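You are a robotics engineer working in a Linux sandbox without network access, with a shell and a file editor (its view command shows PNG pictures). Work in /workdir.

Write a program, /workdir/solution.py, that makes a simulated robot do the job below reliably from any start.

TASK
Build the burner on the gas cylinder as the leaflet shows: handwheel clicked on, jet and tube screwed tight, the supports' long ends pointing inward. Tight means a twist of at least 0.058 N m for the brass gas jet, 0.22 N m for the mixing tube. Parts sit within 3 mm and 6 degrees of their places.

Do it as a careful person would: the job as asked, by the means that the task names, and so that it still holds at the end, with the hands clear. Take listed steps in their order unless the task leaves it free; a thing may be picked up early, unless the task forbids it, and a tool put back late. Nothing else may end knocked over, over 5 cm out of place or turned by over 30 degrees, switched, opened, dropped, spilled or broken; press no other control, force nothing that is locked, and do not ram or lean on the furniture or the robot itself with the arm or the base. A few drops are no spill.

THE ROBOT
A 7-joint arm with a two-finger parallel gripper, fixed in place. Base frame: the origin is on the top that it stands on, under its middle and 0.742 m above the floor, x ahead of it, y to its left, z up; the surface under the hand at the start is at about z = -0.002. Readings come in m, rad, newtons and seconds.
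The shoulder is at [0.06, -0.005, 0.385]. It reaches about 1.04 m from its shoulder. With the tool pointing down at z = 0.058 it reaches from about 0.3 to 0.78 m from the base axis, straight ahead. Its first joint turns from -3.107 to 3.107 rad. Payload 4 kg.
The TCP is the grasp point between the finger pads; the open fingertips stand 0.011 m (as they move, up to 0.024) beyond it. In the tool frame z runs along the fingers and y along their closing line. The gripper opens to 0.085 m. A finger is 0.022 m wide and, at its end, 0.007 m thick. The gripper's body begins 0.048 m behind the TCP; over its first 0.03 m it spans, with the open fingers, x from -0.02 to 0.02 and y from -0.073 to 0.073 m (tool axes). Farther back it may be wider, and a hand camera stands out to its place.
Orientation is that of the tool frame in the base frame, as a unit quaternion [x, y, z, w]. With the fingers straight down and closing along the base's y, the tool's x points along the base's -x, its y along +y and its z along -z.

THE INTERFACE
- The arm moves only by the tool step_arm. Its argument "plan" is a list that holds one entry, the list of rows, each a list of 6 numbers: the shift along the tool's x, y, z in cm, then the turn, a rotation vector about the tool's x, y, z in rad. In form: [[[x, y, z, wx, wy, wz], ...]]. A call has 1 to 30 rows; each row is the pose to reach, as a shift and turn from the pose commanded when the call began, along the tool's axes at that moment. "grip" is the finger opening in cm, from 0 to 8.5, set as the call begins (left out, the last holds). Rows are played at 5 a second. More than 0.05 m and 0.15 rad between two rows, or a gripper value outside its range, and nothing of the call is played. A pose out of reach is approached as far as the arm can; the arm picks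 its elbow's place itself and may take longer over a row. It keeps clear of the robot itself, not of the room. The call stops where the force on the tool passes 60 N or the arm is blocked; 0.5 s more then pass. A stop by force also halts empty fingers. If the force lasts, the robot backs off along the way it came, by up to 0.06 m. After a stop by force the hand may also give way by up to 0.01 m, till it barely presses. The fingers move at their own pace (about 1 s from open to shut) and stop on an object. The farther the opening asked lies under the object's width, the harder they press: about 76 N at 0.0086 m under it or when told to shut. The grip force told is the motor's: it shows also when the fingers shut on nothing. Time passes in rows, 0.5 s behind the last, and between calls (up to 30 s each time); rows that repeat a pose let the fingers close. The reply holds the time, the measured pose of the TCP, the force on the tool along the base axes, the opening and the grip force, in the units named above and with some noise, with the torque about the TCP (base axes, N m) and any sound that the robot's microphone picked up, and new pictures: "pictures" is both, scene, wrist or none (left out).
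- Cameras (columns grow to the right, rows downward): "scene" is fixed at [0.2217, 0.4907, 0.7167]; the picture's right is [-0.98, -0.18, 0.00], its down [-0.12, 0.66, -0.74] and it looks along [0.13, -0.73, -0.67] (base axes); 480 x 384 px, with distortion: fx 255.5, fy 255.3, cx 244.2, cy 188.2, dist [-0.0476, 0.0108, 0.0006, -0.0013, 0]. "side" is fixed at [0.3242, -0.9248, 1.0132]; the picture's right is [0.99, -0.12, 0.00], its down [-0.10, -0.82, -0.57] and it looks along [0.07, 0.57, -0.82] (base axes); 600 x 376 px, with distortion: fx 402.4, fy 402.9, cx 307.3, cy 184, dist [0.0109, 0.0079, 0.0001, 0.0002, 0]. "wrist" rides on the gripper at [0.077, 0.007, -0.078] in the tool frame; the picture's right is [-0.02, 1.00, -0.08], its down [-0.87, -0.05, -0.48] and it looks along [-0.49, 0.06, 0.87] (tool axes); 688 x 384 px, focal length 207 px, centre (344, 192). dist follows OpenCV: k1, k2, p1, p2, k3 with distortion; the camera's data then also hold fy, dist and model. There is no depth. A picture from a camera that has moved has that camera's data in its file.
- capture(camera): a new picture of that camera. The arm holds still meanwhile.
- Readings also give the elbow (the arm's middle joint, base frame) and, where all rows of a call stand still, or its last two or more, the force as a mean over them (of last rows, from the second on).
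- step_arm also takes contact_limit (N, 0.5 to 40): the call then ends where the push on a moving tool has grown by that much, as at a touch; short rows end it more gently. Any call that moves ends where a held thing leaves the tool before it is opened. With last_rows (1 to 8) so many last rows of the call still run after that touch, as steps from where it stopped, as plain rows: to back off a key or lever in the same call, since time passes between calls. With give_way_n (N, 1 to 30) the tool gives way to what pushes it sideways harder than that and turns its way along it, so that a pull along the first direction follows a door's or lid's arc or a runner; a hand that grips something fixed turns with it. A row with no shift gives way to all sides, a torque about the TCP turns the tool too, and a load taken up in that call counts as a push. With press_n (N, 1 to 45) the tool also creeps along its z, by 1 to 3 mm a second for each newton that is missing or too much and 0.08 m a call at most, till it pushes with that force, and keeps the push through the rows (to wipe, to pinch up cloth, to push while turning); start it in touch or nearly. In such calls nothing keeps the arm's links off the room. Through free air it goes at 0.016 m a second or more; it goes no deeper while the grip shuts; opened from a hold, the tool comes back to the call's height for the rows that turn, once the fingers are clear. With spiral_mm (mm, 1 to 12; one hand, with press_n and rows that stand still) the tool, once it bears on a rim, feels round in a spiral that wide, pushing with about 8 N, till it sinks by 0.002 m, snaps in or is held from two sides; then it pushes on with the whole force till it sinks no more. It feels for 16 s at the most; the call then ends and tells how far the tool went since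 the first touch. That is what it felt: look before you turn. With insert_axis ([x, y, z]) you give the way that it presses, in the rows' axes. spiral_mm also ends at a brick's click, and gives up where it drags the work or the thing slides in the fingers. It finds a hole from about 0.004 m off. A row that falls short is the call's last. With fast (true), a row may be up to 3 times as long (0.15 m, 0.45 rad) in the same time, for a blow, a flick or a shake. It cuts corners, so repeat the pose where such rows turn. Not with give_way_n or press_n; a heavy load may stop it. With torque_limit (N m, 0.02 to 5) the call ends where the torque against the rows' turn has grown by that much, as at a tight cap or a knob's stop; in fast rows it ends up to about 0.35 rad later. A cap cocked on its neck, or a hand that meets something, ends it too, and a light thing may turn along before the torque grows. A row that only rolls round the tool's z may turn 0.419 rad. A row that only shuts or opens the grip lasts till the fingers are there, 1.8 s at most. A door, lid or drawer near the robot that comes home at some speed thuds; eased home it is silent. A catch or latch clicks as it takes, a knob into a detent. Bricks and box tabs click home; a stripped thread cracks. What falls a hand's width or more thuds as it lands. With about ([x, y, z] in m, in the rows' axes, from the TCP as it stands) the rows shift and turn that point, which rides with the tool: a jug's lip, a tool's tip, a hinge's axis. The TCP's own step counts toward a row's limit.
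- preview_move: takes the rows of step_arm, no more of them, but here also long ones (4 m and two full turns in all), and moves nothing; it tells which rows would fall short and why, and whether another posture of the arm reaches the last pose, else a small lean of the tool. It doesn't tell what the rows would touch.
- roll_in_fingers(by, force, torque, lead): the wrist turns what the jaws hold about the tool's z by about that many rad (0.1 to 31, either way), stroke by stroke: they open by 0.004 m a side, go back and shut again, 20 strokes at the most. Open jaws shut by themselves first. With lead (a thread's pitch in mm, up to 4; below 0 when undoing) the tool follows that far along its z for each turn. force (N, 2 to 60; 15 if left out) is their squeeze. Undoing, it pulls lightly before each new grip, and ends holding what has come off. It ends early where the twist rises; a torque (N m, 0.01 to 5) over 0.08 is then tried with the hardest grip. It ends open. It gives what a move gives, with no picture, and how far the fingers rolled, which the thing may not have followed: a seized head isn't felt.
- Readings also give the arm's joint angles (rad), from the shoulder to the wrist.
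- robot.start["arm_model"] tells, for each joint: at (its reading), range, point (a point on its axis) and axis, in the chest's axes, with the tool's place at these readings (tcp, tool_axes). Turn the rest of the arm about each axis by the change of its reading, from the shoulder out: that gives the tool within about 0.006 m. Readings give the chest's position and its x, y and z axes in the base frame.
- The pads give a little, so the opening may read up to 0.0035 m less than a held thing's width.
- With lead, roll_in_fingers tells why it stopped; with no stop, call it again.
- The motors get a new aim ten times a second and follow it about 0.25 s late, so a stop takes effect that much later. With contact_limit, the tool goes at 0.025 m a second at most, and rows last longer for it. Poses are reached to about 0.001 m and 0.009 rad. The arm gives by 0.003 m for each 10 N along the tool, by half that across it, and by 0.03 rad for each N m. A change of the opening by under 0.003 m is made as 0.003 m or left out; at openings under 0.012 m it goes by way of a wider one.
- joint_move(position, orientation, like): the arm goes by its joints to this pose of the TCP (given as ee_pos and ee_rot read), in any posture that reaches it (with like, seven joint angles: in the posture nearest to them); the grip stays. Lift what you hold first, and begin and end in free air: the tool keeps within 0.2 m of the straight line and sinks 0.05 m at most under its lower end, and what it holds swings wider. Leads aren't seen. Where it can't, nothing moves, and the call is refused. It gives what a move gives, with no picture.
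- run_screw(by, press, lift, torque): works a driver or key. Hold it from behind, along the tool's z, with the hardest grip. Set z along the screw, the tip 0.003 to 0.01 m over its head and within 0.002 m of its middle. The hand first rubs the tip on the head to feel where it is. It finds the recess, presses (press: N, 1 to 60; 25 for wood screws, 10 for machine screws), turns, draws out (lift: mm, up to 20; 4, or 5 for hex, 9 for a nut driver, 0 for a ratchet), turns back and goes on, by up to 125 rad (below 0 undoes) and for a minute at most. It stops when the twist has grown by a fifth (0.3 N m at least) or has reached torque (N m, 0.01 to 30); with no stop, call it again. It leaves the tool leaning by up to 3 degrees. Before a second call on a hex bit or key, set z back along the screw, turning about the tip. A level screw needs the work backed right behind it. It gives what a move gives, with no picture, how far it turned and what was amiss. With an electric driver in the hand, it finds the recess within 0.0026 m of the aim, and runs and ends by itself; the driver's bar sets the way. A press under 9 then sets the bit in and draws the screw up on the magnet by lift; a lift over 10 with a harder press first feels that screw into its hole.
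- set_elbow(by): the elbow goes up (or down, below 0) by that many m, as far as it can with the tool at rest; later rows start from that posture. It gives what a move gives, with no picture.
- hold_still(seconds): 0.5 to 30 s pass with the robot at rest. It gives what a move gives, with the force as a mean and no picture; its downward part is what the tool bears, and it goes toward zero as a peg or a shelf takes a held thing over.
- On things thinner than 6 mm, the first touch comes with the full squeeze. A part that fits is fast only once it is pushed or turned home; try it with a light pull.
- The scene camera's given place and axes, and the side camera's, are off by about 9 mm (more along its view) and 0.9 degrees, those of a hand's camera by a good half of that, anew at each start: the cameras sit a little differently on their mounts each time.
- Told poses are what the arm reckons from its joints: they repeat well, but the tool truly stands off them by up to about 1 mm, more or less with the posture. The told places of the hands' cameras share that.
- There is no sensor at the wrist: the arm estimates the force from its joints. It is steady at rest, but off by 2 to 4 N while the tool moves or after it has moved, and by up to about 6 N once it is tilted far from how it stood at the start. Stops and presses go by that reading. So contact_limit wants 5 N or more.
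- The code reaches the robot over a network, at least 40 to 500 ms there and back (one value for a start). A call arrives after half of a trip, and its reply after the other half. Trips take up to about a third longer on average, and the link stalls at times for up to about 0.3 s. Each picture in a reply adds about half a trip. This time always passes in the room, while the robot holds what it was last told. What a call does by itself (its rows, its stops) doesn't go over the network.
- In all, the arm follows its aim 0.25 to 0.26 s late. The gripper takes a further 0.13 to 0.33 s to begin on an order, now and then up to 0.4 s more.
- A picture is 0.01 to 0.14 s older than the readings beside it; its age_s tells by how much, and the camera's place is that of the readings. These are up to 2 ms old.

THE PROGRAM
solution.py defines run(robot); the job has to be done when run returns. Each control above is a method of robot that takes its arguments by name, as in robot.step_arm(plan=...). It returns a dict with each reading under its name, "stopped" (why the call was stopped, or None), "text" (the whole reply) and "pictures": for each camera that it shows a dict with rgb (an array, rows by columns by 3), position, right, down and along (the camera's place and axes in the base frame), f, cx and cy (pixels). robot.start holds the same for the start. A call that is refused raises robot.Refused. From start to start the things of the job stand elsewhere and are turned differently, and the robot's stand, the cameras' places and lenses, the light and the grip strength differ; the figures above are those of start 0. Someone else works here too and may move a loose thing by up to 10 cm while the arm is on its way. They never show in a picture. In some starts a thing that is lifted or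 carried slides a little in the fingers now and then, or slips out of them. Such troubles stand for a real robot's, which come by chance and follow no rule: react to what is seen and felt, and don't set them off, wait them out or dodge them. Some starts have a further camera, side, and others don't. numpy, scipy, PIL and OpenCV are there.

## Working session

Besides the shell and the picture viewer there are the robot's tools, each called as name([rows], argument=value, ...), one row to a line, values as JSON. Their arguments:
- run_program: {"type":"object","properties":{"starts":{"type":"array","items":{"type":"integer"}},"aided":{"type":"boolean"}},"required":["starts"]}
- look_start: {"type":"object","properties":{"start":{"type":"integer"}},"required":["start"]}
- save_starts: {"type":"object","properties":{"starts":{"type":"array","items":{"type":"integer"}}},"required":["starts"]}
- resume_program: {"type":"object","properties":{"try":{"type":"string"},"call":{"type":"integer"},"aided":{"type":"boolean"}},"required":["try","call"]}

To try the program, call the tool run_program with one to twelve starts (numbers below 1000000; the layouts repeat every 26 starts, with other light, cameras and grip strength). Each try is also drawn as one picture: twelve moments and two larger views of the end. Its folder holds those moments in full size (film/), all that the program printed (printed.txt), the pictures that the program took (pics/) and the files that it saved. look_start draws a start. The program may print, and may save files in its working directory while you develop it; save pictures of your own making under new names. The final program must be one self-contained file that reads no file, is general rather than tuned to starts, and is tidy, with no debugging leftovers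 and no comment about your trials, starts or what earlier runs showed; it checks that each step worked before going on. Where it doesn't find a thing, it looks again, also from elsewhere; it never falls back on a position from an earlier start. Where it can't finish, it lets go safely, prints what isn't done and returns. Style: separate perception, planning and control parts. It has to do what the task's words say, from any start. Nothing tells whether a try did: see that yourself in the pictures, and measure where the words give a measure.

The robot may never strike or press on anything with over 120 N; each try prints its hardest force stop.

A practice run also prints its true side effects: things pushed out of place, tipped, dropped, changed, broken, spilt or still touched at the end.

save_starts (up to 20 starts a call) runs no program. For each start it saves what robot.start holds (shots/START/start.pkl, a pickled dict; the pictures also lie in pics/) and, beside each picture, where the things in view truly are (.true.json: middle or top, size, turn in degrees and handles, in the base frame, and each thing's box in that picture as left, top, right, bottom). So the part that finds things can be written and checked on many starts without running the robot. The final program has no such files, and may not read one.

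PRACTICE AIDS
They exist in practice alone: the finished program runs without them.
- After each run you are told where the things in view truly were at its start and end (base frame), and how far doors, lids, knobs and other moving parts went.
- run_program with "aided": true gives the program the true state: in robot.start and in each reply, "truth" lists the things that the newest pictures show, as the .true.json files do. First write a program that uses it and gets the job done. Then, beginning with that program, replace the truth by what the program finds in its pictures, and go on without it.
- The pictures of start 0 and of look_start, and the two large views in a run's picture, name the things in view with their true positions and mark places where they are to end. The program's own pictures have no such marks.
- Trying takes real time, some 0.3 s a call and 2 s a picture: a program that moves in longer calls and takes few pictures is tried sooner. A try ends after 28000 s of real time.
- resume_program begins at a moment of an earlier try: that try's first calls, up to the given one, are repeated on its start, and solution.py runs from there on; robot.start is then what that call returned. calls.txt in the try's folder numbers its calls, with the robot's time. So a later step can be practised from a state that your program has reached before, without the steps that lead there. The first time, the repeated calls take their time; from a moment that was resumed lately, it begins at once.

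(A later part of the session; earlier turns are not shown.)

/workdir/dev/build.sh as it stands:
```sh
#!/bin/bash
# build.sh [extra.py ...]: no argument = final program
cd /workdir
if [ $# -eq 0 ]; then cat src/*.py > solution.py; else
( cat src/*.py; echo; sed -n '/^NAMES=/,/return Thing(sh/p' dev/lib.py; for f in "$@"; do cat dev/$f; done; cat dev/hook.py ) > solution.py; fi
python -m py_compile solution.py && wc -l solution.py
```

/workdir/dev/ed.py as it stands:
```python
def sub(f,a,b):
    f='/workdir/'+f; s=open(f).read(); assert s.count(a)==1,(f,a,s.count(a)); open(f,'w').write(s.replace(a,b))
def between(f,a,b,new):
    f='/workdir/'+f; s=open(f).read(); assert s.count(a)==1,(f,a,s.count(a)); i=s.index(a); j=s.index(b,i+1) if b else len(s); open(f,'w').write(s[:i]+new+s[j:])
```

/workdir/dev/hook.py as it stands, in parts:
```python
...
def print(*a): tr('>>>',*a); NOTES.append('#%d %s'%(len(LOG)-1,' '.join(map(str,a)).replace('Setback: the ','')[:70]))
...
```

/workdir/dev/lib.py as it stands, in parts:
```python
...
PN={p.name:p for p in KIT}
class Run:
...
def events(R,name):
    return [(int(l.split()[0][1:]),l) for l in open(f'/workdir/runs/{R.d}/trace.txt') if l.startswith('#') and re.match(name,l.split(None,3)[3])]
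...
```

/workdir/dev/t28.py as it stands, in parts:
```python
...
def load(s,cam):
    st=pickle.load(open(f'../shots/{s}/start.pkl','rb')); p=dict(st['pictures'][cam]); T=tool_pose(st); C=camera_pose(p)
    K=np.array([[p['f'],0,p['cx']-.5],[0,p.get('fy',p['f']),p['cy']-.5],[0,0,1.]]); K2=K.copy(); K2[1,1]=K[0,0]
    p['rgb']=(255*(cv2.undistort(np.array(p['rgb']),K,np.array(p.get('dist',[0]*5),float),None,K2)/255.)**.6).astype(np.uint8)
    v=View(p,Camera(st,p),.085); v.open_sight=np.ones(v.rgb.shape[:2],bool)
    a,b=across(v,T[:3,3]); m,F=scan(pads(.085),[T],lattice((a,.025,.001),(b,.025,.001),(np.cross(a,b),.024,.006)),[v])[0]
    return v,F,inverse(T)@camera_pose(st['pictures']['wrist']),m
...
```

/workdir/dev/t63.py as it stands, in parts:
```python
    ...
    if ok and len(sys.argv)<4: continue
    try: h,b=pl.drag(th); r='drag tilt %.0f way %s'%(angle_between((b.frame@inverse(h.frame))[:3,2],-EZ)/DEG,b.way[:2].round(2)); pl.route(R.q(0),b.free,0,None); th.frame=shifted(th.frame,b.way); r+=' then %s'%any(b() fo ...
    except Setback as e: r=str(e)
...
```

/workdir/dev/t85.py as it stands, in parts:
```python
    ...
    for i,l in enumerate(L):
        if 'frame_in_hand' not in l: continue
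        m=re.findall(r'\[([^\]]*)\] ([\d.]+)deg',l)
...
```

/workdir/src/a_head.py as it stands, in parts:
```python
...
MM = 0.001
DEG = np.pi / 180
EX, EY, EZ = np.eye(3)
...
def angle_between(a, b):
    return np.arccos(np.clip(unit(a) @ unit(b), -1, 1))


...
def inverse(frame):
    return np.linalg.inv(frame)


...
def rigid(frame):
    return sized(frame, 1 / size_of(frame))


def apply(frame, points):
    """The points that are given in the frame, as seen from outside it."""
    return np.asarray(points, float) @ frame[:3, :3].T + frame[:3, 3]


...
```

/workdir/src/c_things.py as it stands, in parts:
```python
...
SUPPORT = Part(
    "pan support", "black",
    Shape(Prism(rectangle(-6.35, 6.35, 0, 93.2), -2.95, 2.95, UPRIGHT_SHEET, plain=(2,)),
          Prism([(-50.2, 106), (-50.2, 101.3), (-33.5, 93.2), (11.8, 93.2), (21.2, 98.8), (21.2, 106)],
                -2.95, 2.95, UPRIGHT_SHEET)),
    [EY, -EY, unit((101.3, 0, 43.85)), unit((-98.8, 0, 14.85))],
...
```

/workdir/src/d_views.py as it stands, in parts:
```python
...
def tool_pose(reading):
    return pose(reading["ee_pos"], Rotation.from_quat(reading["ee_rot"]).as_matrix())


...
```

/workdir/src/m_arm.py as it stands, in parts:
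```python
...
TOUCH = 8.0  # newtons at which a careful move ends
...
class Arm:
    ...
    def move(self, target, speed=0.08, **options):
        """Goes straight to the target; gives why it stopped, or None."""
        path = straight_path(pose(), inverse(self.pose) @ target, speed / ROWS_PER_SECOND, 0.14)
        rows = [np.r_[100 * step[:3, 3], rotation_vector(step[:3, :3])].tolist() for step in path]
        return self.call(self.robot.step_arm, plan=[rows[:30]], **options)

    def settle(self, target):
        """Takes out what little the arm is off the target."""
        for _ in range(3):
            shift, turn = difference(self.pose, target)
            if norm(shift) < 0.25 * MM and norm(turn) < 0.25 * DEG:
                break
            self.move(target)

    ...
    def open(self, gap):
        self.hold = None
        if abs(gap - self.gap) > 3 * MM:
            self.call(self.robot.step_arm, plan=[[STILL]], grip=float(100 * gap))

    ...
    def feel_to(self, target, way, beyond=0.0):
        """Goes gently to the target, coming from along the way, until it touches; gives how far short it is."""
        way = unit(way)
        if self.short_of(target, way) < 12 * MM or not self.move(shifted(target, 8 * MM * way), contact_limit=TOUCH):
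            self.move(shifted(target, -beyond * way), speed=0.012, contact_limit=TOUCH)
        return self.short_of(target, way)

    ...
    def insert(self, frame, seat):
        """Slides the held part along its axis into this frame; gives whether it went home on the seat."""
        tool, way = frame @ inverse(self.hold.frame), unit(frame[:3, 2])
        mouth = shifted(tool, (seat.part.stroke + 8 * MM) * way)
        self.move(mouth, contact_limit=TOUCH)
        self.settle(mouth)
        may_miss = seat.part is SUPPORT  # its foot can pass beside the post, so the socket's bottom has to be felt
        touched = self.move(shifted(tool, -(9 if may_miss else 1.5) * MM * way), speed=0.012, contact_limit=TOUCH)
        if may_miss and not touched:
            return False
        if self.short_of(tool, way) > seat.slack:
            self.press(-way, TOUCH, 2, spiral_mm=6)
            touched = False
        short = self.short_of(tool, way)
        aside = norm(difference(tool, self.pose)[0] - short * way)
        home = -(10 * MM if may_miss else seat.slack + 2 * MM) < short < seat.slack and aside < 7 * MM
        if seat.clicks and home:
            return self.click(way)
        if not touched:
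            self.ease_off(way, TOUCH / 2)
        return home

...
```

View /workdir/dev/v.png

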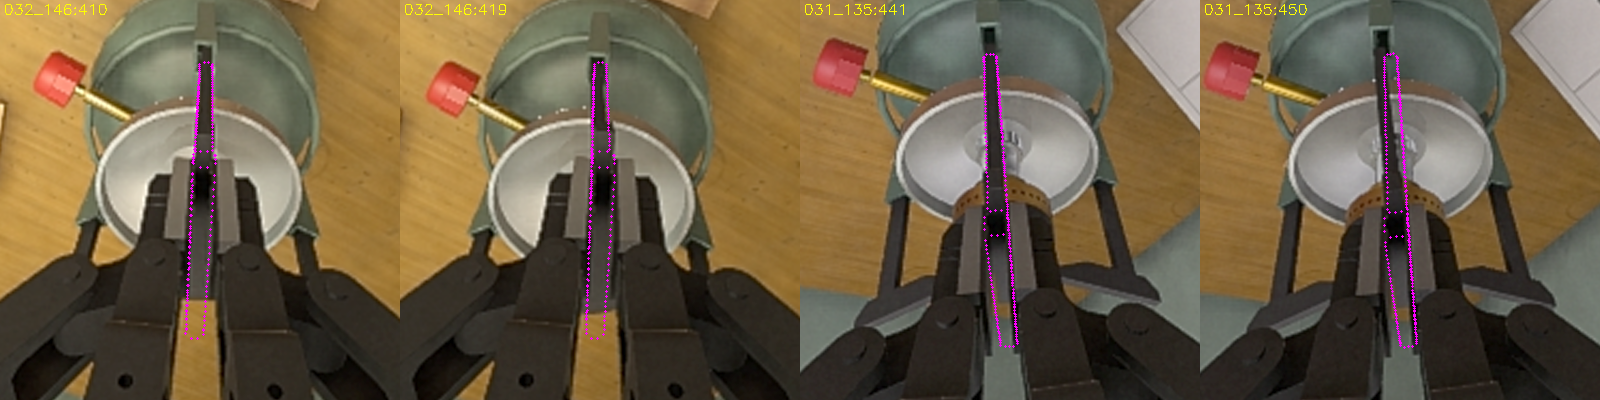

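```bash
cd /workdir/dev; cat > t88.py <<'E'
from lib import *
import collections
C=collections.defaultdict(list); early=collections.Counter()
for f in sorted(glob.glob('../runs/02[5-9]_*/log.pkl')+glob.glob('../runs/03*/log.pkl')):
    R=Run(f.split('/')[2])
    for k,l in events(R,'frame_in_hand'):
        n,f0,r=R.S['hand',k]; P=PN[n]
        if not isinstance(R.L[k+1][2],dict): continue
        nxt=[(i,x) for i,x in events(R,'insert|>>>') if i>k][0]; ok=' True' in nxt[1]
        if R.L[k+1][2]['stopped']: early[n,ok]+=1
        if P is not SUPPORT or ' insert ' not in nxt[1]: continue
        valve=R.S[R.keys[0]]['valve']; j=[i for i in range(k+2,nxt[0]+1) if 'contact_limit' in R.L[i][1]][0]
        foot=apply(inverse(valve),(tool_pose(R.L[j][2])@r)[:3,3])/MM; spir=any('spiral_mm' in R.L[i][1] for i in range(k,nxt[0]+1))
        T=tool_pose(R.L[j][2]); ax=inverse(rigid(r))[:3,:3]; g=[x for i,x in events(R,'pick') if i<k][-1].split('grip ')[1].split()[0]
        cam=apply(inverse(r),R.cam.mount[:3,3])/MM; fs=[x for i,x in events(R,'final_s') if i<k][-1].split(' ag ')[1].split('0.0deg')[0]
        if not spir and ok: C[g,int(round(cam[0]/30)*30)].append(foot[2]+14.6)
        elif R.d[:3] not in('027','028','029'): print(R.d.replace('start',''),k,'g',g,'tilt %.0f'%(angle_between(T[:3,2],-EZ)/DEG),'cam',cam.round(),'touch %.1f'%(foot[2]+14.6),'spiral' if spir else '',ok,'fs',fs)
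for k,v in sorted(C.items()): print(k,len(v),np.percentile(v,(0,10,50,90,100)).round(1))
print(early)
E
python t88.py
```

```text
025_95 333 g 0 tilt 1 cam [ 84.  -4. 194.] touch 24.3 spiral True fs 0.57 [-1.5  1.6  1. ] 
030_120 323 g 0 tilt 1 cam [ 81.  -5. 183.] touch 25.4 spiral True fs 0.69 [-1.2  2.9  1.5] 
030_126 279 g 0 tilt 9 cam [-56. -10. 185.] touch 23.7 spiral True fs 0.59 [ 0.2 -0.1  0. ] 
031_128 334 g 0 tilt 17 cam [-53.  -1. 205.] touch 22.7 spiral False fs 0.50 [-1.3  1.5 -0.6] 
031_128 343 g 0 tilt 17 cam [-52.  -1. 206.] touch 22.4 spiral False fs 0.50 [-1.3  1.5 -0.6] 
031_135 441 g 0 tilt 18 cam [109.  -3. 162.] touch 18.5 spiral False fs 0.69 [0.1 0.3 0.2] 
031_135 450 g 0 tilt 19 cam [109.  -4. 162.] touch 39.7 spiral False fs 0.69 [0.1 0.3 0.2] 
032_146 378 g 0 tilt 0 cam [-88.  -2. 197.] touch 25.3 spiral True fs 0.67 [-0.6  1.5 -0.7] 
032_146 410 g 0 tilt 0 cam [ 88.   1. 197.] touch 20.3 spiral False fs 0.66 [-1.1  3.1  1.6] 
032_146 419 g 0 tilt 1 cam [ 88.   4. 196.] touch 31.9 spiral False fs 0.66 [-1.1  3.1  1.6] 
('0', -120) 3 [0.4 0.4 0.5 1.4 1.6]
('0', -90) 45 [-0.9  0.2  1.   1.9 11.7]
('0', -60) 47 [0.2 0.4 0.8 1.4 7. ]
('0', 0) 2 [-0.1  0.   0.6  1.2  1.3]
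('0', 30) 1 [1.1 1.1 1.1 1.1 1.1]
('0', 90) 52 [ 0.1  0.4  1.   5.5 11.1]
('0', 120) 17 [-1.6  0.5  1.4  4.3  6.6]
('1', 0) 4 [0.7 0.8 1.1 1.3 1.3]
('2', 0) 14 [ 0.8  1.   1.2  1.8 12.2]
('3', -30) 1 [3.5 3.5 3.5 3.5 3.5]
Counter({('pan support', False): 4})
```

```bash
cd /workdir/dev; grep -n -A3 "mouth = shifted" ../src/m_arm.py; grep -n "is_near\|settle(" ../src/*.py; python - <<'E'
from ed import *
old='''        self.move(mouth, contact_limit=TOUCH)
        self.settle(mouth)
'''
if old in open('/workdir/src/m_arm.py').read():
    sub('src/m_arm.py',old,'''        if self.move(mouth, contact_limit=TOUCH):
            return False
        self.settle(mouth)
''')
E
./build.sh; sed -n '/    def insert/,/return home/p' ../solution.py; awk 'length>120' ../solution.py | wc -l; grep -c "dev hook" ../solution.py; tail -12 ../solution.py
```

```text
170:        mouth = shifted(tool, (seat.part.stroke + 8 * MM) * way)
171-        self.move(mouth, contact_limit=TOUCH)
172-        self.settle(mouth)
173-        may_miss = seat.part is SUPPORT  # its foot can pass beside the post, so the socket's bottom has to be felt
../src/m_arm.py:47:    def is_near(self, target):
../src/m_arm.py:71:    def settle(self, target):
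../src/m_arm.py:84:        if not stopped and not self.is_near(tool):
../src/m_arm.py:86:        if not self.is_near(tool):
../src/m_arm.py:172:        self.settle(mouth)
../src/m_arm.py:204:        self.settle(tool)
2318 solution.py
    def insert(self, frame, seat):
        """Slides the held part along its axis into this frame; gives whether it went home on the seat."""
        tool, way = frame @ inverse(self.hold.frame), unit(frame[:3, 2])
        mouth = shifted(tool, (seat.part.stroke + 8 * MM) * way)
        if self.move(mouth, contact_limit=TOUCH):
            return False
        self.settle(mouth)
        may_miss = seat.part is SUPPORT  # its foot can pass beside the post, so the socket's bottom has to be felt
        touched = self.move(shifted(tool, -(9 if may_miss else 1.5) * MM * way), speed=0.012, contact_limit=TOUCH)
        if may_miss and not touched:
            return False
        if self.short_of(tool, way) > seat.slack:
            self.press(-way, TOUCH, 2, spiral_mm=6)
            touched = False
        short = self.short_of(tool, way)
        aside = norm(difference(tool, self.pose)[0] - short * way)
        home = -(10 * MM if may_miss else seat.slack + 2 * MM) < short < seat.slack and aside < 7 * MM
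        if seat.clicks and home:
            return self.click(way)
        if not touched:
            self.ease_off(way, TOUCH / 2)
        return home
0
0


def run(robot):
    """Builds the burner, or says what isn't done; either way the hand ends empty and clear of the work."""
    builder = Builder(robot)
    try:
        builder.build()
        print("The burner is built.")
    except TROUBLES as trouble:
        missing = [seat.part.name for seat in SEATS if seat not in builder.done]
        print(f"Stopped: {trouble}. Not done: {', '.join(missing) or 'the last check'}.")
    builder.withdraw()
```

run_program(starts=[151,152,153,154,155,156,157,158,159,160,161,162], aided=false)

```text
start 151: the program ran to its end; ended at 1432 s after 472 calls; force stops 1, the hardest at 72 N; side effects: none; picture: runs/033_start151/film.png
truly, at the start (base frame, m): wind shield middle [0.677, -0.036, 0.007], turned -105.0 degrees; brass burner head middle [0.473, -0.216, 0.008], turned -128.0 degrees; black burner cap middle [0.515, 0.098, 0.003], turned 72.0 degrees; pan support middle [0.184, 0.379, 0.059], turned -90.0 degrees; pan support middle [0.241, 0.379, 0.059], turned -90.0 degrees; pan support middle [0.298, 0.379, 0.059], turned -90.0 degrees; red handwheel middle [0.487, -0.084, 0.021], turned 155.0 degrees; brass gas jet middle [0.187, 0.233, 0.001], turned -103.0 degrees; mixing tube middle [0.546, -0.267, 0.008], turned -4.0 degrees; leaflet middle [0.444, 0.512, 0.118], turned -46.0 degrees
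truly, at the end (base frame, m): wind shield middle [0.307, 0.123, 0.187], turned 1.0 degrees; brass burner head middle [0.307, 0.124, 0.23], turned -79.0 degrees; black burner cap middle [0.307, 0.124, 0.246], turned 77.0 degrees; pan support middle [0.246, 0.153, 0.213], turned 154.0 degrees; pan support middle [0.363, 0.162, 0.213], turned 34.0 degrees; pan support middle [0.312, 0.055, 0.214], turned -85.0 degrees; red handwheel middle [0.219, 0.063, 0.154], turned -56.0 degrees; brass gas jet middle [0.307, 0.124, 0.199], turned 41.0 degrees; mixing tube middle [0.307, 0.124, 0.204], turned -117.0 degrees; leaflet middle [0.444, 0.512, 0.118], turned -46.0 degrees
Setback: the pan support didn't go home.
Setback: the pan support didn't go home.
The burner is built.

start 152: the program ran to its end; ended at 1044 s after 343 calls; force stops 0; side effects: none; picture: runs/033_start152/film.png
truly, at the start (base frame, m): wind shield middle [0.15, -0.29, 0.003], turned 131.0 degrees; brass burner head middle [0.167, 0.074, 0.004], turned -99.0 degrees; black burner cap middle [0.352, -0.193, -0.001], turned 66.0 degrees; pan support middle [0.589, -0.583, 0.058], turned 57.0 degrees; pan support middle [0.539, -0.55, 0.058], turned 57.0 degrees; pan support middle [0.489, -0.517, 0.058], turned 57.0 degrees; red handwheel middle [0.417, -0.052, 0.018], turned -59.0 degrees; brass gas jet middle [0.465, 0.028, -0.003], turned -164.0 degrees; mixing tube middle [0.412, 0.05, 0.004], turned 27.0 degrees
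truly, at the end (base frame, m): wind shield middle [0.355, -0.328, 0.192], turned 120.0 degrees; brass burner head middle [0.355, -0.329, 0.237], turned -124.0 degrees; black burner cap middle [0.355, -0.329, 0.254], turned -49.0 degrees; pan support middle [0.396, -0.386, 0.22], turned -55.0 degrees; pan support middle [0.285, -0.335, 0.22], turned -175.0 degrees; pan support middle [0.385, -0.264, 0.22], turned 65.0 degrees; red handwheel middle [0.467, -0.319, 0.157], turned 95.0 degrees; brass gas jet middle [0.355, -0.328, 0.204], turned 92.0 degrees; mixing tube middle [0.355, -0.328, 0.21], turned -23.0 degrees
The burner is built.

start 153: the program ran to its end; ended at 1195 s after 371 calls; force stops 0; side effects: none; picture: runs/033_start153/film.png
truly, at the start (base frame, m): wind shield middle [0.553, -0.426, 0.004], turned -66.0 degrees; brass burner head middle [0.27, -0.73, 0.005], turned -65.0 degrees; black burner cap middle [0.58, -0.584, 0.0], turned -62.0 degrees; pan support middle [0.207, -0.164, 0.058], turned -67.0 degrees; pan support middle [0.261, -0.141, 0.058], turned -67.0 degrees; pan support middle [0.314, -0.117, 0.058], turned -67.0 degrees; red handwheel middle [0.399, -0.628, 0.019], turned 94.0 degrees; brass gas jet middle [0.115, -0.334, -0.002], turned -14.0 degrees; mixing tube middle [0.166, -0.489, 0.005], turned 69.0 degrees; leaflet middle [0.512, -0.054, 0.128], turned -95.0 degrees
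truly, at the end (base frame, m): wind shield middle [0.32, -0.408, 0.189], turned -89.0 degrees; brass burner head middle [0.32, -0.407, 0.233], turned -43.0 degrees; black burner cap middle [0.32, -0.407, 0.249], turned -70.0 degrees; pan support middle [0.389, -0.399, 0.216], turned 7.0 degrees; pan support middle [0.293, -0.472, 0.216], turned -113.0 degrees; pan support middle [0.279, -0.352, 0.216], turned 127.0 degrees; red handwheel middle [0.211, -0.421, 0.155], turned -83.0 degrees; brass gas jet middle [0.32, -0.408, 0.201], turned 59.0 degrees; mixing tube middle [0.32, -0.408, 0.206], turned 44.0 degrees; leaflet middle [0.512, -0.054, 0.128], turned -95.0 degrees
The burner is built.

start 154: the program ran to its end; ended at 1184 s after 369 calls; force stops 0; side effects: none; picture: runs/033_start154/film.png
truly, at the start (base frame, m): wind shield middle [0.566, -0.438, 0.011], turned -173.0 degrees; brass burner head middle [0.764, -0.47, 0.012], turned -47.0 degrees; black burner cap middle [0.655, -0.291, 0.007], turned -154.0 degrees; pan support middle [0.318, -0.165, 0.065], turned -52.0 degrees; pan support middle [0.364, -0.129, 0.065], turned -52.0 degrees; pan support middle [0.411, -0.093, 0.065], turned -52.0 degrees; red handwheel middle [0.458, -0.576, 0.026], turned 140.0 degrees; brass gas jet middle [0.715, -0.53, 0.005], turned -11.0 degrees; mixing tube middle [0.363, -0.506, 0.024], turned -61.0 degrees
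truly, at the end (base frame, m): wind shield middle [0.474, -0.267, 0.198], turned -171.0 degrees; brass burner head middle [0.475, -0.266, 0.242], turned 75.0 degrees; black burner cap middle [0.475, -0.266, 0.258], turned -153.0 degrees; pan support middle [0.535, -0.231, 0.225], turned 31.0 degrees; pan support middle [0.476, -0.336, 0.225], turned -89.0 degrees; pan support middle [0.414, -0.232, 0.225], turned 151.0 degrees; red handwheel middle [0.38, -0.323, 0.163], turned -59.0 degrees; brass gas jet middle [0.475, -0.266, 0.21], turned -122.0 degrees; mixing tube middle [0.475, -0.266, 0.215], turned 16.0 degrees
The burner is built.

start 155: the program ran to its end; ended at 1126 s after 372 calls; force stops 0; side effects: none; picture: runs/033_start155/film.png
truly, at the start (base frame, m): wind shield middle [0.599, -0.343, 0.01], turned 162.0 degrees; brass burner head middle [0.879, -0.385, 0.011], turned -19.0 degrees; black burner cap middle [0.739, -0.501, 0.006], turned -146.0 degrees; pan support middle [0.27, -0.04, 0.062], turned -19.0 degrees; pan support middle [0.288, 0.013, 0.062], turned -19.0 degrees; pan support middle [0.306, 0.067, 0.062], turned -19.0 degrees; red handwheel middle [0.432, -0.56, 0.024], turned 106.0 degrees; brass gas jet middle [0.581, -0.513, 0.005], turned 132.0 degrees; mixing tube middle [0.366, -0.386, 0.011], turned -37.0 degrees
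truly, at the end (base frame, m): wind shield middle [0.428, -0.196, 0.19], turned 169.0 degrees; brass burner head middle [0.428, -0.196, 0.233], turned -147.0 degrees; black burner cap middle [0.429, -0.196, 0.248], turned 86.0 degrees; pan support middle [0.362, -0.186, 0.216], turned 172.0 degrees; pan support middle [0.471, -0.143, 0.216], turned 52.0 degrees; pan support middle [0.454, -0.258, 0.216], turned -68.0 degrees; red handwheel middle [0.363, -0.279, 0.157], turned -38.0 degrees; brass gas jet middle [0.429, -0.196, 0.202], turned 96.0 degrees; mixing tube middle [0.429, -0.196, 0.207], turned 114.0 degrees
The burner is built.

start 156: the program ran to its end; ended at 1168 s after 351 calls; force stops 0; side effects: none; picture: runs/033_start156/film.png
truly, at the start (base frame, m): wind shield middle [0.615, -0.287, 0.011], turned -41.0 degrees; brass burner head middle [0.506, -0.12, 0.012], turned 146.0 degrees; black burner cap middle [0.39, -0.586, 0.007], turned 8.0 degrees; pan support middle [0.281, -0.108, 0.064], turned -42.0 degrees; pan support middle [0.32, -0.065, 0.064], turned -42.0 degrees; pan support middle [0.359, -0.022, 0.064], turned -42.0 degrees; red handwheel middle [0.351, -0.469, 0.026], turned 151.0 degrees; brass gas jet middle [0.559, -0.481, 0.005], turned 48.0 degrees; mixing tube middle [0.671, -0.493, 0.012], turned -152.0 degrees; leaflet middle [0.447, 0.156, 0.128], turned -59.0 degrees
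truly, at the end (base frame, m): wind shield middle [0.383, -0.217, 0.195], turned -52.0 degrees; brass burner head middle [0.383, -0.217, 0.238], turned 61.0 degrees; black burner cap middle [0.383, -0.216, 0.254], turned 28.0 degrees; pan support middle [0.321, -0.187, 0.221], turned 155.0 degrees; pan support middle [0.44, -0.177, 0.221], turned 35.0 degrees; pan support middle [0.388, -0.285, 0.221], turned -85.0 degrees; red handwheel middle [0.294, -0.278, 0.161], turned -55.0 degrees; brass gas jet middle [0.383, -0.216, 0.206], turned -22.0 degrees; mixing tube middle [0.383, -0.216, 0.211], turned -71.0 degrees; leaflet middle [0.447, 0.156, 0.128], turned -59.0 degrees
The burner is built.

start 157: the program ran to its end; ended at 1130 s after 346 calls; force stops 0; side effects: none; picture: runs/033_start157/film.png
truly, at the start (base frame, m): wind shield middle [0.328, 0.254, 0.011], turned -52.0 degrees; brass burner head middle [0.361, -0.1, 0.012], turned -51.0 degrees; black burner cap middle [0.502, -0.103, 0.007], turned 29.0 degrees; pan support middle [0.554, 0.493, 0.063], turned -142.0 degrees; pan support middle [0.589, 0.449, 0.063], turned -142.0 degrees; pan support middle [0.623, 0.405, 0.063], turned -142.0 degrees; red handwheel middle [0.369, 0.007, 0.025], turned 62.0 degrees; brass gas jet middle [0.494, -0.032, 0.006], turned -113.0 degrees; mixing tube middle [0.471, 0.31, 0.012], turned 9.0 degrees; slotted block middle [0.581, 0.443, 0.018], turned -142.0 degrees
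truly, at the end (base frame, m): wind shield middle [0.515, 0.162, 0.188], turned -179.0 degrees; brass burner head middle [0.514, 0.162, 0.23], turned -13.0 degrees; black burner cap middle [0.514, 0.162, 0.246], turned 67.0 degrees; pan support middle [0.522, 0.228, 0.214], turned 83.0 degrees; pan support middle [0.567, 0.123, 0.214], turned -37.0 degrees; pan support middle [0.453, 0.135, 0.214], turned -157.0 degrees; red handwheel middle [0.43, 0.225, 0.156], turned -127.0 degrees; mixing tube middle [0.514, 0.162, 0.205], turned -25.0 degrees; slotted block middle [0.581, 0.443, 0.018], turned -142.0 degrees
The burner is built.

start 158: the program ran to its end; ended at 1110 s after 339 calls; force stops 0; side effects: none; picture: runs/033_start158/film.png
truly, at the start (base frame, m): wind shield middle [0.31, 0.019, 0.005], turned 3.0 degrees; brass burner head middle [0.176, -0.327, 0.006], turned -17.0 degrees; black burner cap middle [0.205, -0.189, 0.0], turned 91.0 degrees; pan support middle [0.41, -0.669, 0.059], turned 92.0 degrees; pan support middle [0.351, -0.671, 0.059], turned 92.0 degrees; pan support middle [0.293, -0.673, 0.059], turned 92.0 degrees; red handwheel middle [0.548, -0.248, 0.019], turned -83.0 degrees; brass gas jet middle [0.445, -0.298, -0.001], turned 33.0 degrees; mixing tube middle [0.485, -0.118, 0.006], turned -125.0 degrees; parts board middle [0.546, -0.301, 0.005], turned 98.0 degrees
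truly, at the end (base frame, m): wind shield middle [0.309, -0.411, 0.19], turned -75.0 degrees; brass burner head middle [0.31, -0.411, 0.234], turned 24.0 degrees; black burner cap middle [0.31, -0.41, 0.251], turned 73.0 degrees; pan support middle [0.341, -0.472, 0.217], turned -63.0 degrees; pan support middle [0.24, -0.408, 0.217], turned 177.0 degrees; pan support middle [0.347, -0.352, 0.217], turned 57.0 degrees; red handwheel middle [0.419, -0.416, 0.156], turned 87.0 degrees; brass gas jet middle [0.31, -0.411, 0.202], turned -153.0 degrees; mixing tube middle [0.31, -0.411, 0.208], turned -127.0 degrees; parts board middle [0.546, -0.301, 0.005], turned 98.0 degrees
Setback: the burner head isn't in the fingers.
The burner is built.

start 159: the program ran to its end; ended at 1157 s after 336 calls; force stops 0; side effects: none; picture: runs/033_start159/film.png
truly, at the start (base frame, m): wind shield middle [0.374, 0.484, 0.006], turned 163.0 degrees; brass burner head middle [0.56, 0.316, 0.007], turned 143.0 degrees; black burner cap middle [0.644, 0.517, 0.001], turned -140.0 degrees; pan support middle [-0.004, 0.292, 0.061], turned -11.0 degrees; pan support middle [0.006, 0.35, 0.061], turned -11.0 degrees; pan support middle [0.017, 0.409, 0.061], turned -11.0 degrees; red handwheel middle [0.467, 0.218, 0.021], turned 166.0 degrees; brass gas jet middle [0.589, 0.194, 0.0], turned -146.0 degrees; mixing tube middle [0.63, 0.373, 0.007], turned 18.0 degrees; parts board middle [0.415, 0.23, 0.006], turned -14.0 degrees
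truly, at the end (base frame, m): wind shield middle [0.236, 0.298, 0.194], turned -165.0 degrees; brass burner head middle [0.236, 0.298, 0.239], turned 177.0 degrees; black burner cap middle [0.236, 0.298, 0.255], turned -2.0 degrees; pan support middle [0.233, 0.368, 0.221], turned 92.0 degrees; pan support middle [0.298, 0.265, 0.221], turned -28.0 degrees; pan support middle [0.175, 0.26, 0.221], turned -147.0 degrees; red handwheel middle [0.24, 0.187, 0.159], turned 2.0 degrees; brass gas jet middle [0.236, 0.298, 0.206], turned 114.0 degrees; mixing tube middle [0.236, 0.298, 0.211], turned -35.0 degrees; parts board middle [0.416, 0.23, 0.006], turned -14.0 degrees
Setback: the burner cap isn't where it was.
The burner is built.

start 160: the program ran to its end; ended at 1166 s after 351 calls; force stops 0; side effects: none; picture: runs/033_start160/film.png
truly, at the start (base frame, m): wind shield middle [0.652, 0.013, 0.007], turned -122.0 degrees; brass burner head middle [0.486, -0.259, 0.008], turned -165.0 degrees; black burner cap middle [0.903, -0.166, 0.003], turned -14.0 degrees; pan support middle [0.288, -0.008, 0.059], turned -35.0 degrees; pan support middle [0.32, 0.038, 0.059], turned -35.0 degrees; pan support middle [0.352, 0.084, 0.059], turned -35.0 degrees; red handwheel middle [0.446, -0.391, 0.022], turned 117.0 degrees; brass gas jet middle [0.406, -0.408, 0.002], turned -2.0 degrees; mixing tube middle [0.282, -0.201, 0.008], turned -34.0 degrees; parts board middle [0.437, -0.341, 0.007], turned -66.0 degrees
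truly, at the end (base frame, m): wind shield middle [0.445, -0.119, 0.185], turned -153.0 degrees; brass burner head middle [0.445, -0.119, 0.227], turned -135.0 degrees; black burner cap middle [0.445, -0.119, 0.243], turned -150.0 degrees; pan support middle [0.379, -0.118, 0.211], turned 179.0 degrees; pan support middle [0.48, -0.061, 0.211], turned 59.0 degrees; pan support middle [0.478, -0.176, 0.211], turned -61.0 degrees; red handwheel middle [0.392, -0.209, 0.152], turned -31.0 degrees; mixing tube middle [0.446, -0.118, 0.202], turned 46.0 degrees; parts board middle [0.437, -0.341, 0.007], turned -66.0 degrees
The burner is built.

start 161: the program ran to its end; ended at 1220 s after 384 calls; force stops 0; side effects: none; picture: runs/033_start161/film.png
truly, at the start (base frame, m): wind shield middle [0.674, -0.575, 0.007], turned 135.0 degrees; brass burner head middle [0.389, -0.639, 0.008], turned -44.0 degrees; black burner cap middle [0.655, -0.331, 0.002], turned -42.0 degrees; pan support middle [0.22, -0.17, 0.062], turned -61.0 degrees; pan support middle [0.272, -0.141, 0.062], turned -61.0 degrees; pan support middle [0.324, -0.112, 0.062], turned -61.0 degrees; red handwheel middle [0.584, -0.508, 0.022], turned 129.0 degrees; brass gas jet middle [0.744, -0.463, 0.001], turned 46.0 degrees; mixing tube middle [0.564, -0.307, 0.008], turned -103.0 degrees; leaflet middle [0.465, 0.019, 0.131], turned -58.0 degrees
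truly, at the end (base frame, m): wind shield middle [0.432, -0.336, 0.195], turned 163.0 degrees; brass burner head middle [0.433, -0.336, 0.24], turned -33.0 degrees; black burner cap middle [0.432, -0.336, 0.256], turned -61.0 degrees; pan support middle [0.365, -0.314, 0.223], turned 161.0 degrees; pan support middle [0.485, -0.29, 0.223], turned 41.0 degrees; pan support middle [0.446, -0.406, 0.223], turned -79.0 degrees; red handwheel middle [0.348, -0.41, 0.161], turned -49.0 degrees; brass gas jet middle [0.432, -0.336, 0.208], turned 37.0 degrees; mixing tube middle [0.432, -0.336, 0.213], turned 19.0 degrees; leaflet middle [0.465, 0.019, 0.131], turned -58.0 degrees
The burner is built.

start 162: the program ran to its end; ended at 1152 s after 354 calls; force stops 0; side effects: none; picture: runs/033_start162/film.png
truly, at the start (base frame, m): wind shield middle [0.431, 0.55, 0.005], turned -42.0 degrees; brass burner head middle [0.782, 0.312, 0.006], turned 169.0 degrees; black burner cap middle [0.497, -0.047, 0.0], turned 104.0 degrees; pan support middle [0.188, 0.141, 0.056], turned -10.0 degrees; pan support middle [0.198, 0.196, 0.056], turned -10.0 degrees; pan support middle [0.207, 0.251, 0.056], turned -10.0 degrees; red handwheel middle [0.636, 0.27, 0.019], turned 179.0 degrees; brass gas jet middle [0.671, 0.015, -0.001], turned 150.0 degrees; mixing tube middle [0.802, 0.42, 0.005], turned 170.0 degrees
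truly, at the end (base frame, m): wind shield middle [0.381, 0.279, 0.182], turned -70.0 degrees; brass burner head middle [0.381, 0.279, 0.224], turned -41.0 degrees; black burner cap middle [0.38, 0.279, 0.239], turned 149.0 degrees; pan support middle [0.324, 0.245, 0.208], turned -149.0 degrees; pan support middle [0.38, 0.345, 0.208], turned 91.0 degrees; pan support middle [0.439, 0.246, 0.208], turned -29.0 degrees; red handwheel middle [0.383, 0.173, 0.149], turned 1.0 degrees; brass gas jet middle [0.382, 0.278, 0.193], turned 78.0 degrees; mixing tube middle [0.382, 0.278, 0.198], turned -120.0 degrees
The burner is built.
```

```bash
cd /workdir; cp solution.py /tmp/solution_033.py; rm -rf /tmp/src_033; cp -r src /tmp/src_033; cd runs/033_start151; ls; ls pics | wc -l; ls pics | tail -4; cat printed.txt; wc -l calls.txt; sed -n '300,303p' calls.txt | cut -c1-220; grep -n -i "60 N\|force stop\|passed\|blocked" calls.txt | cut -c1-250 | head
```

```text
calls.txt
film
film.png
pics
printed.txt
solution.py
194
514_wrist.json
514_wrist.png
516_wrist.json
516_wrist.png
Setback: the pan support didn't go home.
Setback: the pan support didn't go home.
The burner is built.
470 calls.txt
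300 969.2 s capture
301 972.2 s joint_move
302 972.5 s capture
303 1005.0 s step_arm
```

View /workdir/runs/033_start151/film.png

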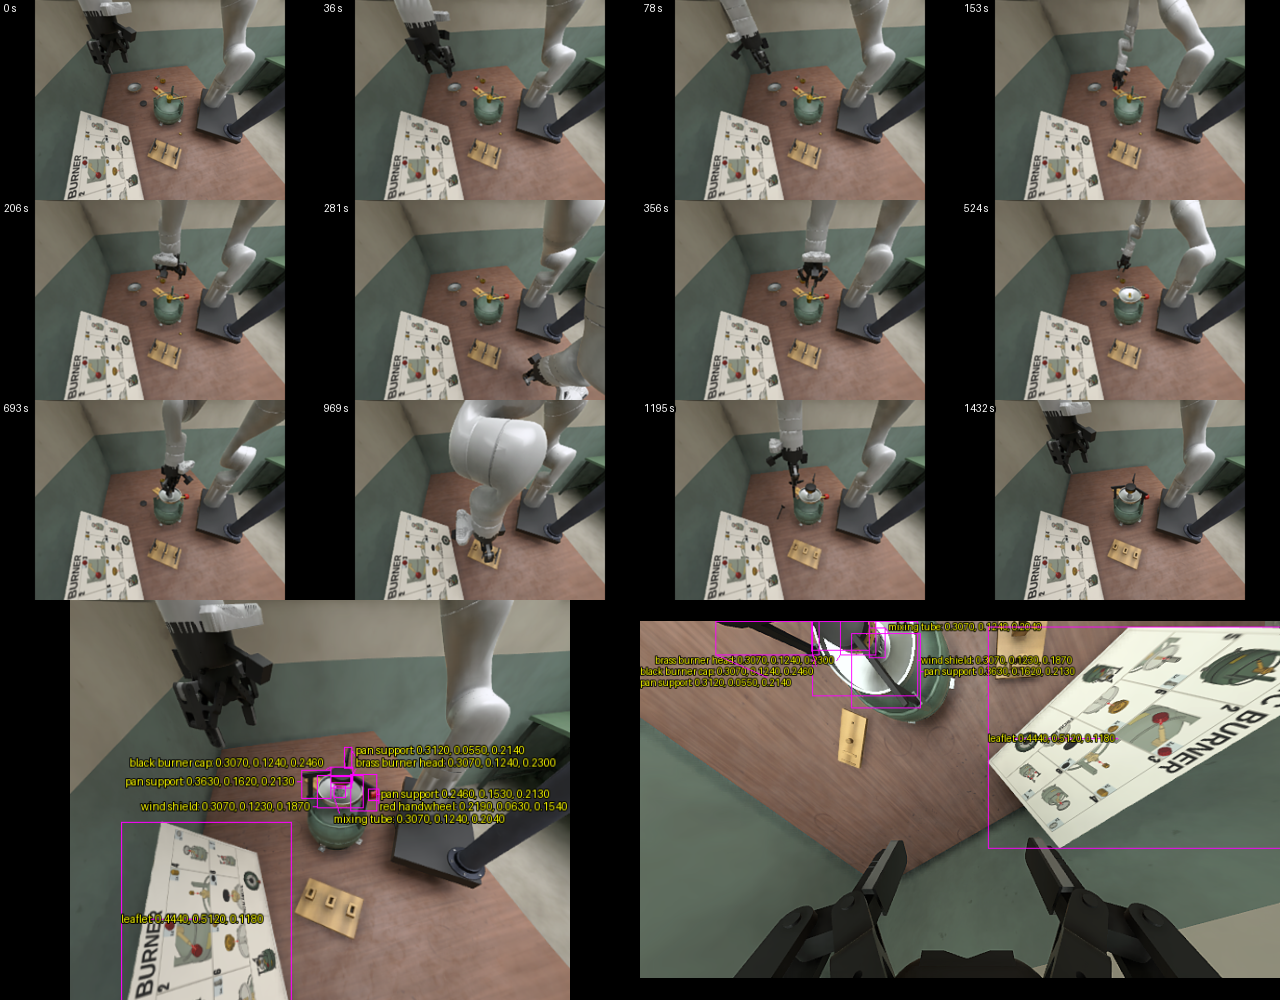

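```bash
cd /workdir; cmp solution.py runs/033_start151/solution.py && echo same; cd runs/033_start151; awk 'NR>=262 && NR<=440{c=$4; sub(/step_arm/,"s",c); sub(/joint_move/,"J",c); sub(/capture/,"C",c); sub(/hold_still/,"H",c); printf "%s%s:%.0f ", $1, c, $2-p} {p=$2}' calls.txt; echo; python - <<'E'
import json,glob
for f in sorted(glob.glob('pics/*_wrist.json'))[-36:]:
    d=json.load(open(f)); print(f[5:8],[round(x,2) for x in d['position']],end=' ')
E
```

```text
same
262s:1 263s:2 264s:2 265s:3 266J:2 267s:1 268C:0 269J:3 270C:0 271J:3 272C:0 273J:4 274C:0 275s:32 276J:2 277J:3 278C:0 279s:3 280s:2 281s:2 282s:3 283J:3 284J:4 285J:2 286C:0 287s:2 288s:1 289s:1 290s:1 291s:4 292s:1 293s:3 294J:3 295s:2 296C:0 297J:4 298C:0 299J:4 300C:0 301J:3 302C:0 303s:32 304J:4 305J:3 306J:3 307J:4 308C:0 309s:3 310s:2 311s:2 312s:3 313J:2 314J:3 315J:2 316J:2 317J:2 318J:3 319C:0 320s:2 321s:1 322s:1 323s:1 324s:2 325s:18 326s:1 327s:1 328C:0 329s:2 330s:1 331s:1 332s:1 333s:2 334s:17 335s:1 336s:2 337H:2 338J:2 339J:8 340J:3 341s:2 342s:2 343s:2 344s:3 345J:4 346J:3 347J:3 348s:2 349C:0 350J:4 351C:0 352s:19 353J:2 354J:4 355J:4 356J:4 357C:0 358s:3 359s:2 360s:2 361s:3 362J:2 363J:4 364J:2 365J:2 366J:2 367J:4 368C:0 369s:2 370s:1 371s:1 372s:1 373s:2 374s:7 375s:1 376s:1 377s:3 378J:2 379s:2 380C:0 381J:3 382C:0 383J:3 384C:0 385J:3 386J:1 387C:0 388s:12 389J:4 390J:4 391C:0 392s:3 393s:2 394s:2 395s:3 396J:5 397J:3 398J:3 399C:0 400s:2 401s:1 402s:1 403s:1 404s:1 405s:9 406s:1 407s:2 408C:0 409s:1 410s:1 411s:1 412s:1 413s:1 414s:12 415s:1 416s:2 417H:2 418J:4 419J:3 420J:3 421s:2 422s:1 423s:3 424J:2 425J:3 426s:2 427C:0 428J:6 429C:0 430s:12 431J:6 432J:1 433C:0 434s:3 435s:2 436s:2 437s:3 438J:5 439J:3 440J:3 
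308 [0.25, 0.47, 0.28] 310 [0.36, 0.36, 0.26] 315 [0.3, 0.46, 0.24] 323 [0.31, 0.13, 0.4] 333 [0.36, 0.2, 0.39] 335 [0.46, 0.02, 0.39] 338 [0.33, 0.41, 0.28] 340 [0.19, 0.49, 0.26] 346 [0.18, 0.29, 0.25] 359 [0.45, 0.21, 0.4] 368 [0.45, 0.22, 0.39] 390 [0.21, 0.49, 0.26] 393 [0.16, 0.34, 0.28] 399 [0.24, 0.29, 0.25] 411 [0.45, 0.22, 0.4] 424 [0.49, 0.25, 0.39] 426 [0.47, 0.06, 0.39] 428 [0.56, 0.12, 0.22] 431 [0.53, 0.27, 0.22] 435 [0.49, -0.01, 0.1] 444 [0.26, 0.14, 0.43] 453 [0.26, 0.14, 0.4] 473 [0.56, 0.12, 0.22] 475 [0.55, 0.25, 0.22] 479 [0.5, 0.15, 0.21] 487 [0.12, 0.22, 0.33] 497 [0.17, 0.29, 0.39] 499 [0.36, 0.25, 0.4] 502 [0.38, 0.22, 0.39] 504 [0.25, 0.24, 0.39] 506 [0.33, 0.21, 0.39] 508 [0.46, 0.07, 0.4] 510 [0.51, 0.22, 0.39] 512 [0.38, 0.32, 0.39] 514 [0.29, 0.3, 0.39] 516 [0.39, 0.12, 0.39] 
```

```bash
cd /workdir; cmp solution.py /tmp/solution_033.py && echo "final in place"; python - <<'E'
import cv2,numpy as np
ims=[]
for k in (346,359,368,435,444,453):
    im=cv2.imread(f'runs/033_start151/pics/{k}_wrist.png')[20:300,170:520]; im=(255*(im/255.)**.75).astype(np.uint8); cv2.putText(im,str(k),(3,14),0,.5,(0,255,255)); ims.append(im)
cv2.imwrite('dev/v.png',np.vstack([np.hstack(ims[:3]),np.hstack(ims[3:])]))
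E
cat >> solution.py <<'E'


_whole_job = run


def run(robot):
    if robot.start["time"] > 0:
        return print(robot.start["stopped"], robot.start["ee_pos"], robot.start["contact_force"], robot.start["finger_force"])
    _whole_job(robot)
E
python -m py_compile solution.py
```

```text
final in place
```

View /workdir/dev/v.png

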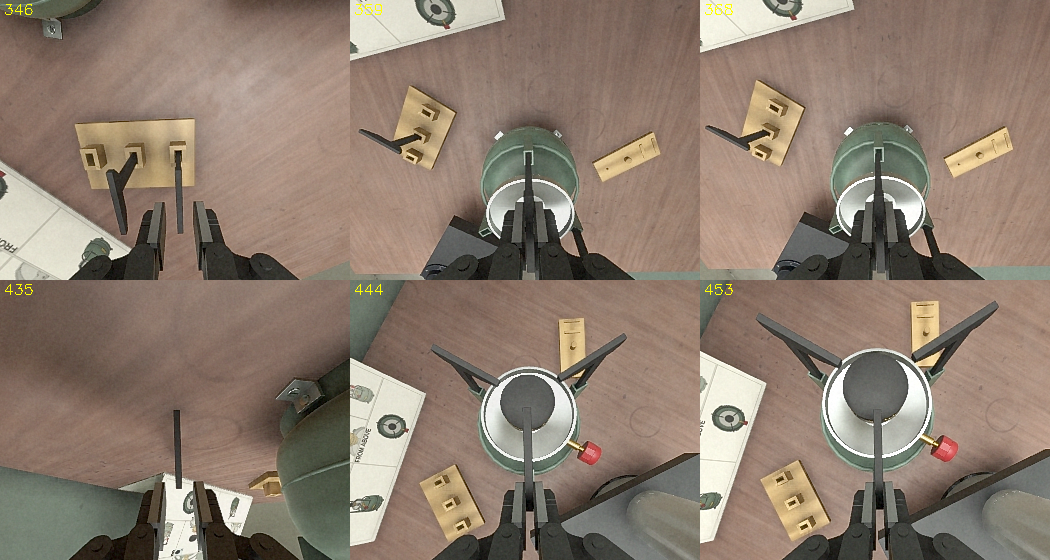

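resume_program(try="033_start151", call=405)

```text
start 151: the program ran to its end; ended at 1288 s after 0 calls; force stops 0; side effects: stove arm1 is still touched; picture: runs/034_start151/film.png
truly, at the start (base frame, m): wind shield middle [0.677, -0.036, 0.007], turned -105.0 degrees; brass burner head middle [0.473, -0.216, 0.008], turned -128.0 degrees; black burner cap middle [0.515, 0.098, 0.003], turned 72.0 degrees; pan support middle [0.184, 0.379, 0.059], turned -90.0 degrees; pan support middle [0.241, 0.379, 0.059], turned -90.0 degrees; pan support middle [0.298, 0.379, 0.059], turned -90.0 degrees; red handwheel middle [0.487, -0.084, 0.021], turned 155.0 degrees; brass gas jet middle [0.187, 0.233, 0.001], turned -103.0 degrees; mixing tube middle [0.546, -0.267, 0.008], turned -4.0 degrees; leaflet middle [0.444, 0.512, 0.118], turned -46.0 degrees
truly, at the end (base frame, m): wind shield middle [0.308, 0.123, 0.187], turned 2.0 degrees; brass burner head middle [0.307, 0.124, 0.23], turned -79.0 degrees; black burner cap middle [0.308, 0.124, 0.246], turned 77.0 degrees; pan support middle [0.259, 0.149, 0.204], turned 155.0 degrees; pan support middle [0.363, 0.162, 0.213], turned 34.0 degrees; pan support middle [0.312, 0.055, 0.214], turned -85.0 degrees; red handwheel middle [0.219, 0.063, 0.154], turned -56.0 degrees; brass gas jet middle [0.307, 0.124, 0.199], turned 41.0 degrees; mixing tube middle [0.307, 0.124, 0.204], turned -117.0 degrees; slotted block middle [0.241, 0.369, 0.013], turned -90.0 degrees; parts board middle [0.442, -0.065, 0.007], turned -25.0 degrees; leaflet middle [0.444, 0.512, 0.118], turned -46.0 degrees
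stopped in row 10: it sank and bears again, or is held from two sides; the commanded pose is now the measured one [0.2191, 0.1683, 0.2661] [-1.5, 1.5, -2.0] 39.4
```

```bash
cd /workdir; cp solution.py /tmp/solution_probe.py; cp /tmp/solution_033.py solution.py
```

```text
(no output)
```

```bash
cd /workdir; cp /tmp/solution_probe.py solution.py
```

```text
(no output)
```

resume_program(try="033_start151", call=416)

```text
start 151: the program ran to its end; ended at 1314 s after 0 calls; force stops 0; side effects: stove arm1 is still touched; picture: runs/035_start151/film.png
truly, at the start (base frame, m): wind shield middle [0.677, -0.036, 0.007], turned -105.0 degrees; brass burner head middle [0.473, -0.216, 0.008], turned -128.0 degrees; black burner cap middle [0.515, 0.098, 0.003], turned 72.0 degrees; pan support middle [0.184, 0.379, 0.059], turned -90.0 degrees; pan support middle [0.241, 0.379, 0.059], turned -90.0 degrees; pan support middle [0.298, 0.379, 0.059], turned -90.0 degrees; red handwheel middle [0.487, -0.084, 0.021], turned 155.0 degrees; brass gas jet middle [0.187, 0.233, 0.001], turned -103.0 degrees; mixing tube middle [0.546, -0.267, 0.008], turned -4.0 degrees; leaflet middle [0.444, 0.512, 0.118], turned -46.0 degrees
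truly, at the end (base frame, m): wind shield middle [0.308, 0.123, 0.187], turned 2.0 degrees; brass burner head middle [0.307, 0.124, 0.23], turned -81.0 degrees; black burner cap middle [0.308, 0.124, 0.246], turned 74.0 degrees; pan support middle [0.258, 0.145, 0.242], turned 154.0 degrees; pan support middle [0.363, 0.162, 0.213], turned 34.0 degrees; pan support middle [0.312, 0.055, 0.214], turned -85.0 degrees; red handwheel middle [0.219, 0.063, 0.154], turned -56.0 degrees; mixing tube middle [0.307, 0.124, 0.204], turned -117.0 degrees; slotted block middle [0.241, 0.369, 0.013], turned -90.0 degrees; parts board middle [0.442, -0.065, 0.007], turned -25.0 degrees
None [0.2208, 0.1612, 0.3068] [-2.8, 1.6, -3.8] 40.3
```

resume_program(try="033_start151", call=420)

```text
start 151: the program ran to its end; ended at 1326 s after 0 calls; force stops 0; side effects: stove arm1 is still touched; picture: runs/036_start151/film.png
truly, at the start (base frame, m): wind shield middle [0.677, -0.036, 0.007], turned -105.0 degrees; brass burner head middle [0.473, -0.216, 0.008], turned -128.0 degrees; black burner cap middle [0.515, 0.098, 0.003], turned 72.0 degrees; pan support middle [0.184, 0.379, 0.059], turned -90.0 degrees; pan support middle [0.241, 0.379, 0.059], turned -90.0 degrees; pan support middle [0.298, 0.379, 0.059], turned -90.0 degrees; red handwheel middle [0.487, -0.084, 0.021], turned 155.0 degrees; brass gas jet middle [0.187, 0.233, 0.001], turned -103.0 degrees; mixing tube middle [0.546, -0.267, 0.008], turned -4.0 degrees; leaflet middle [0.444, 0.512, 0.118], turned -46.0 degrees
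truly, at the end (base frame, m): wind shield middle [0.308, 0.123, 0.187], turned 2.0 degrees; brass burner head middle [0.307, 0.124, 0.23], turned -81.0 degrees; black burner cap middle [0.308, 0.124, 0.246], turned 74.0 degrees; pan support middle [0.489, 0.188, 0.041], turned 92.0 degrees; pan support middle [0.363, 0.162, 0.213], turned 34.0 degrees; pan support middle [0.312, 0.055, 0.214], turned -85.0 degrees; red handwheel middle [0.219, 0.063, 0.154], turned -56.0 degrees; mixing tube middle [0.307, 0.124, 0.204], turned -117.0 degrees; parts board middle [0.442, -0.065, 0.007], turned -25.0 degrees; slotted block middle [0.241, 0.369, 0.013], turned -90.0 degrees; leaflet middle [0.444, 0.512, 0.118], turned -46.0 degrees
None [0.4896, 0.1359, 0.098] [-0.2, 2.7, 0.2] 40.3
```

```bash
cd /workdir; cp /tmp/solution_033.py solution.py
```

```text
(no output)
```

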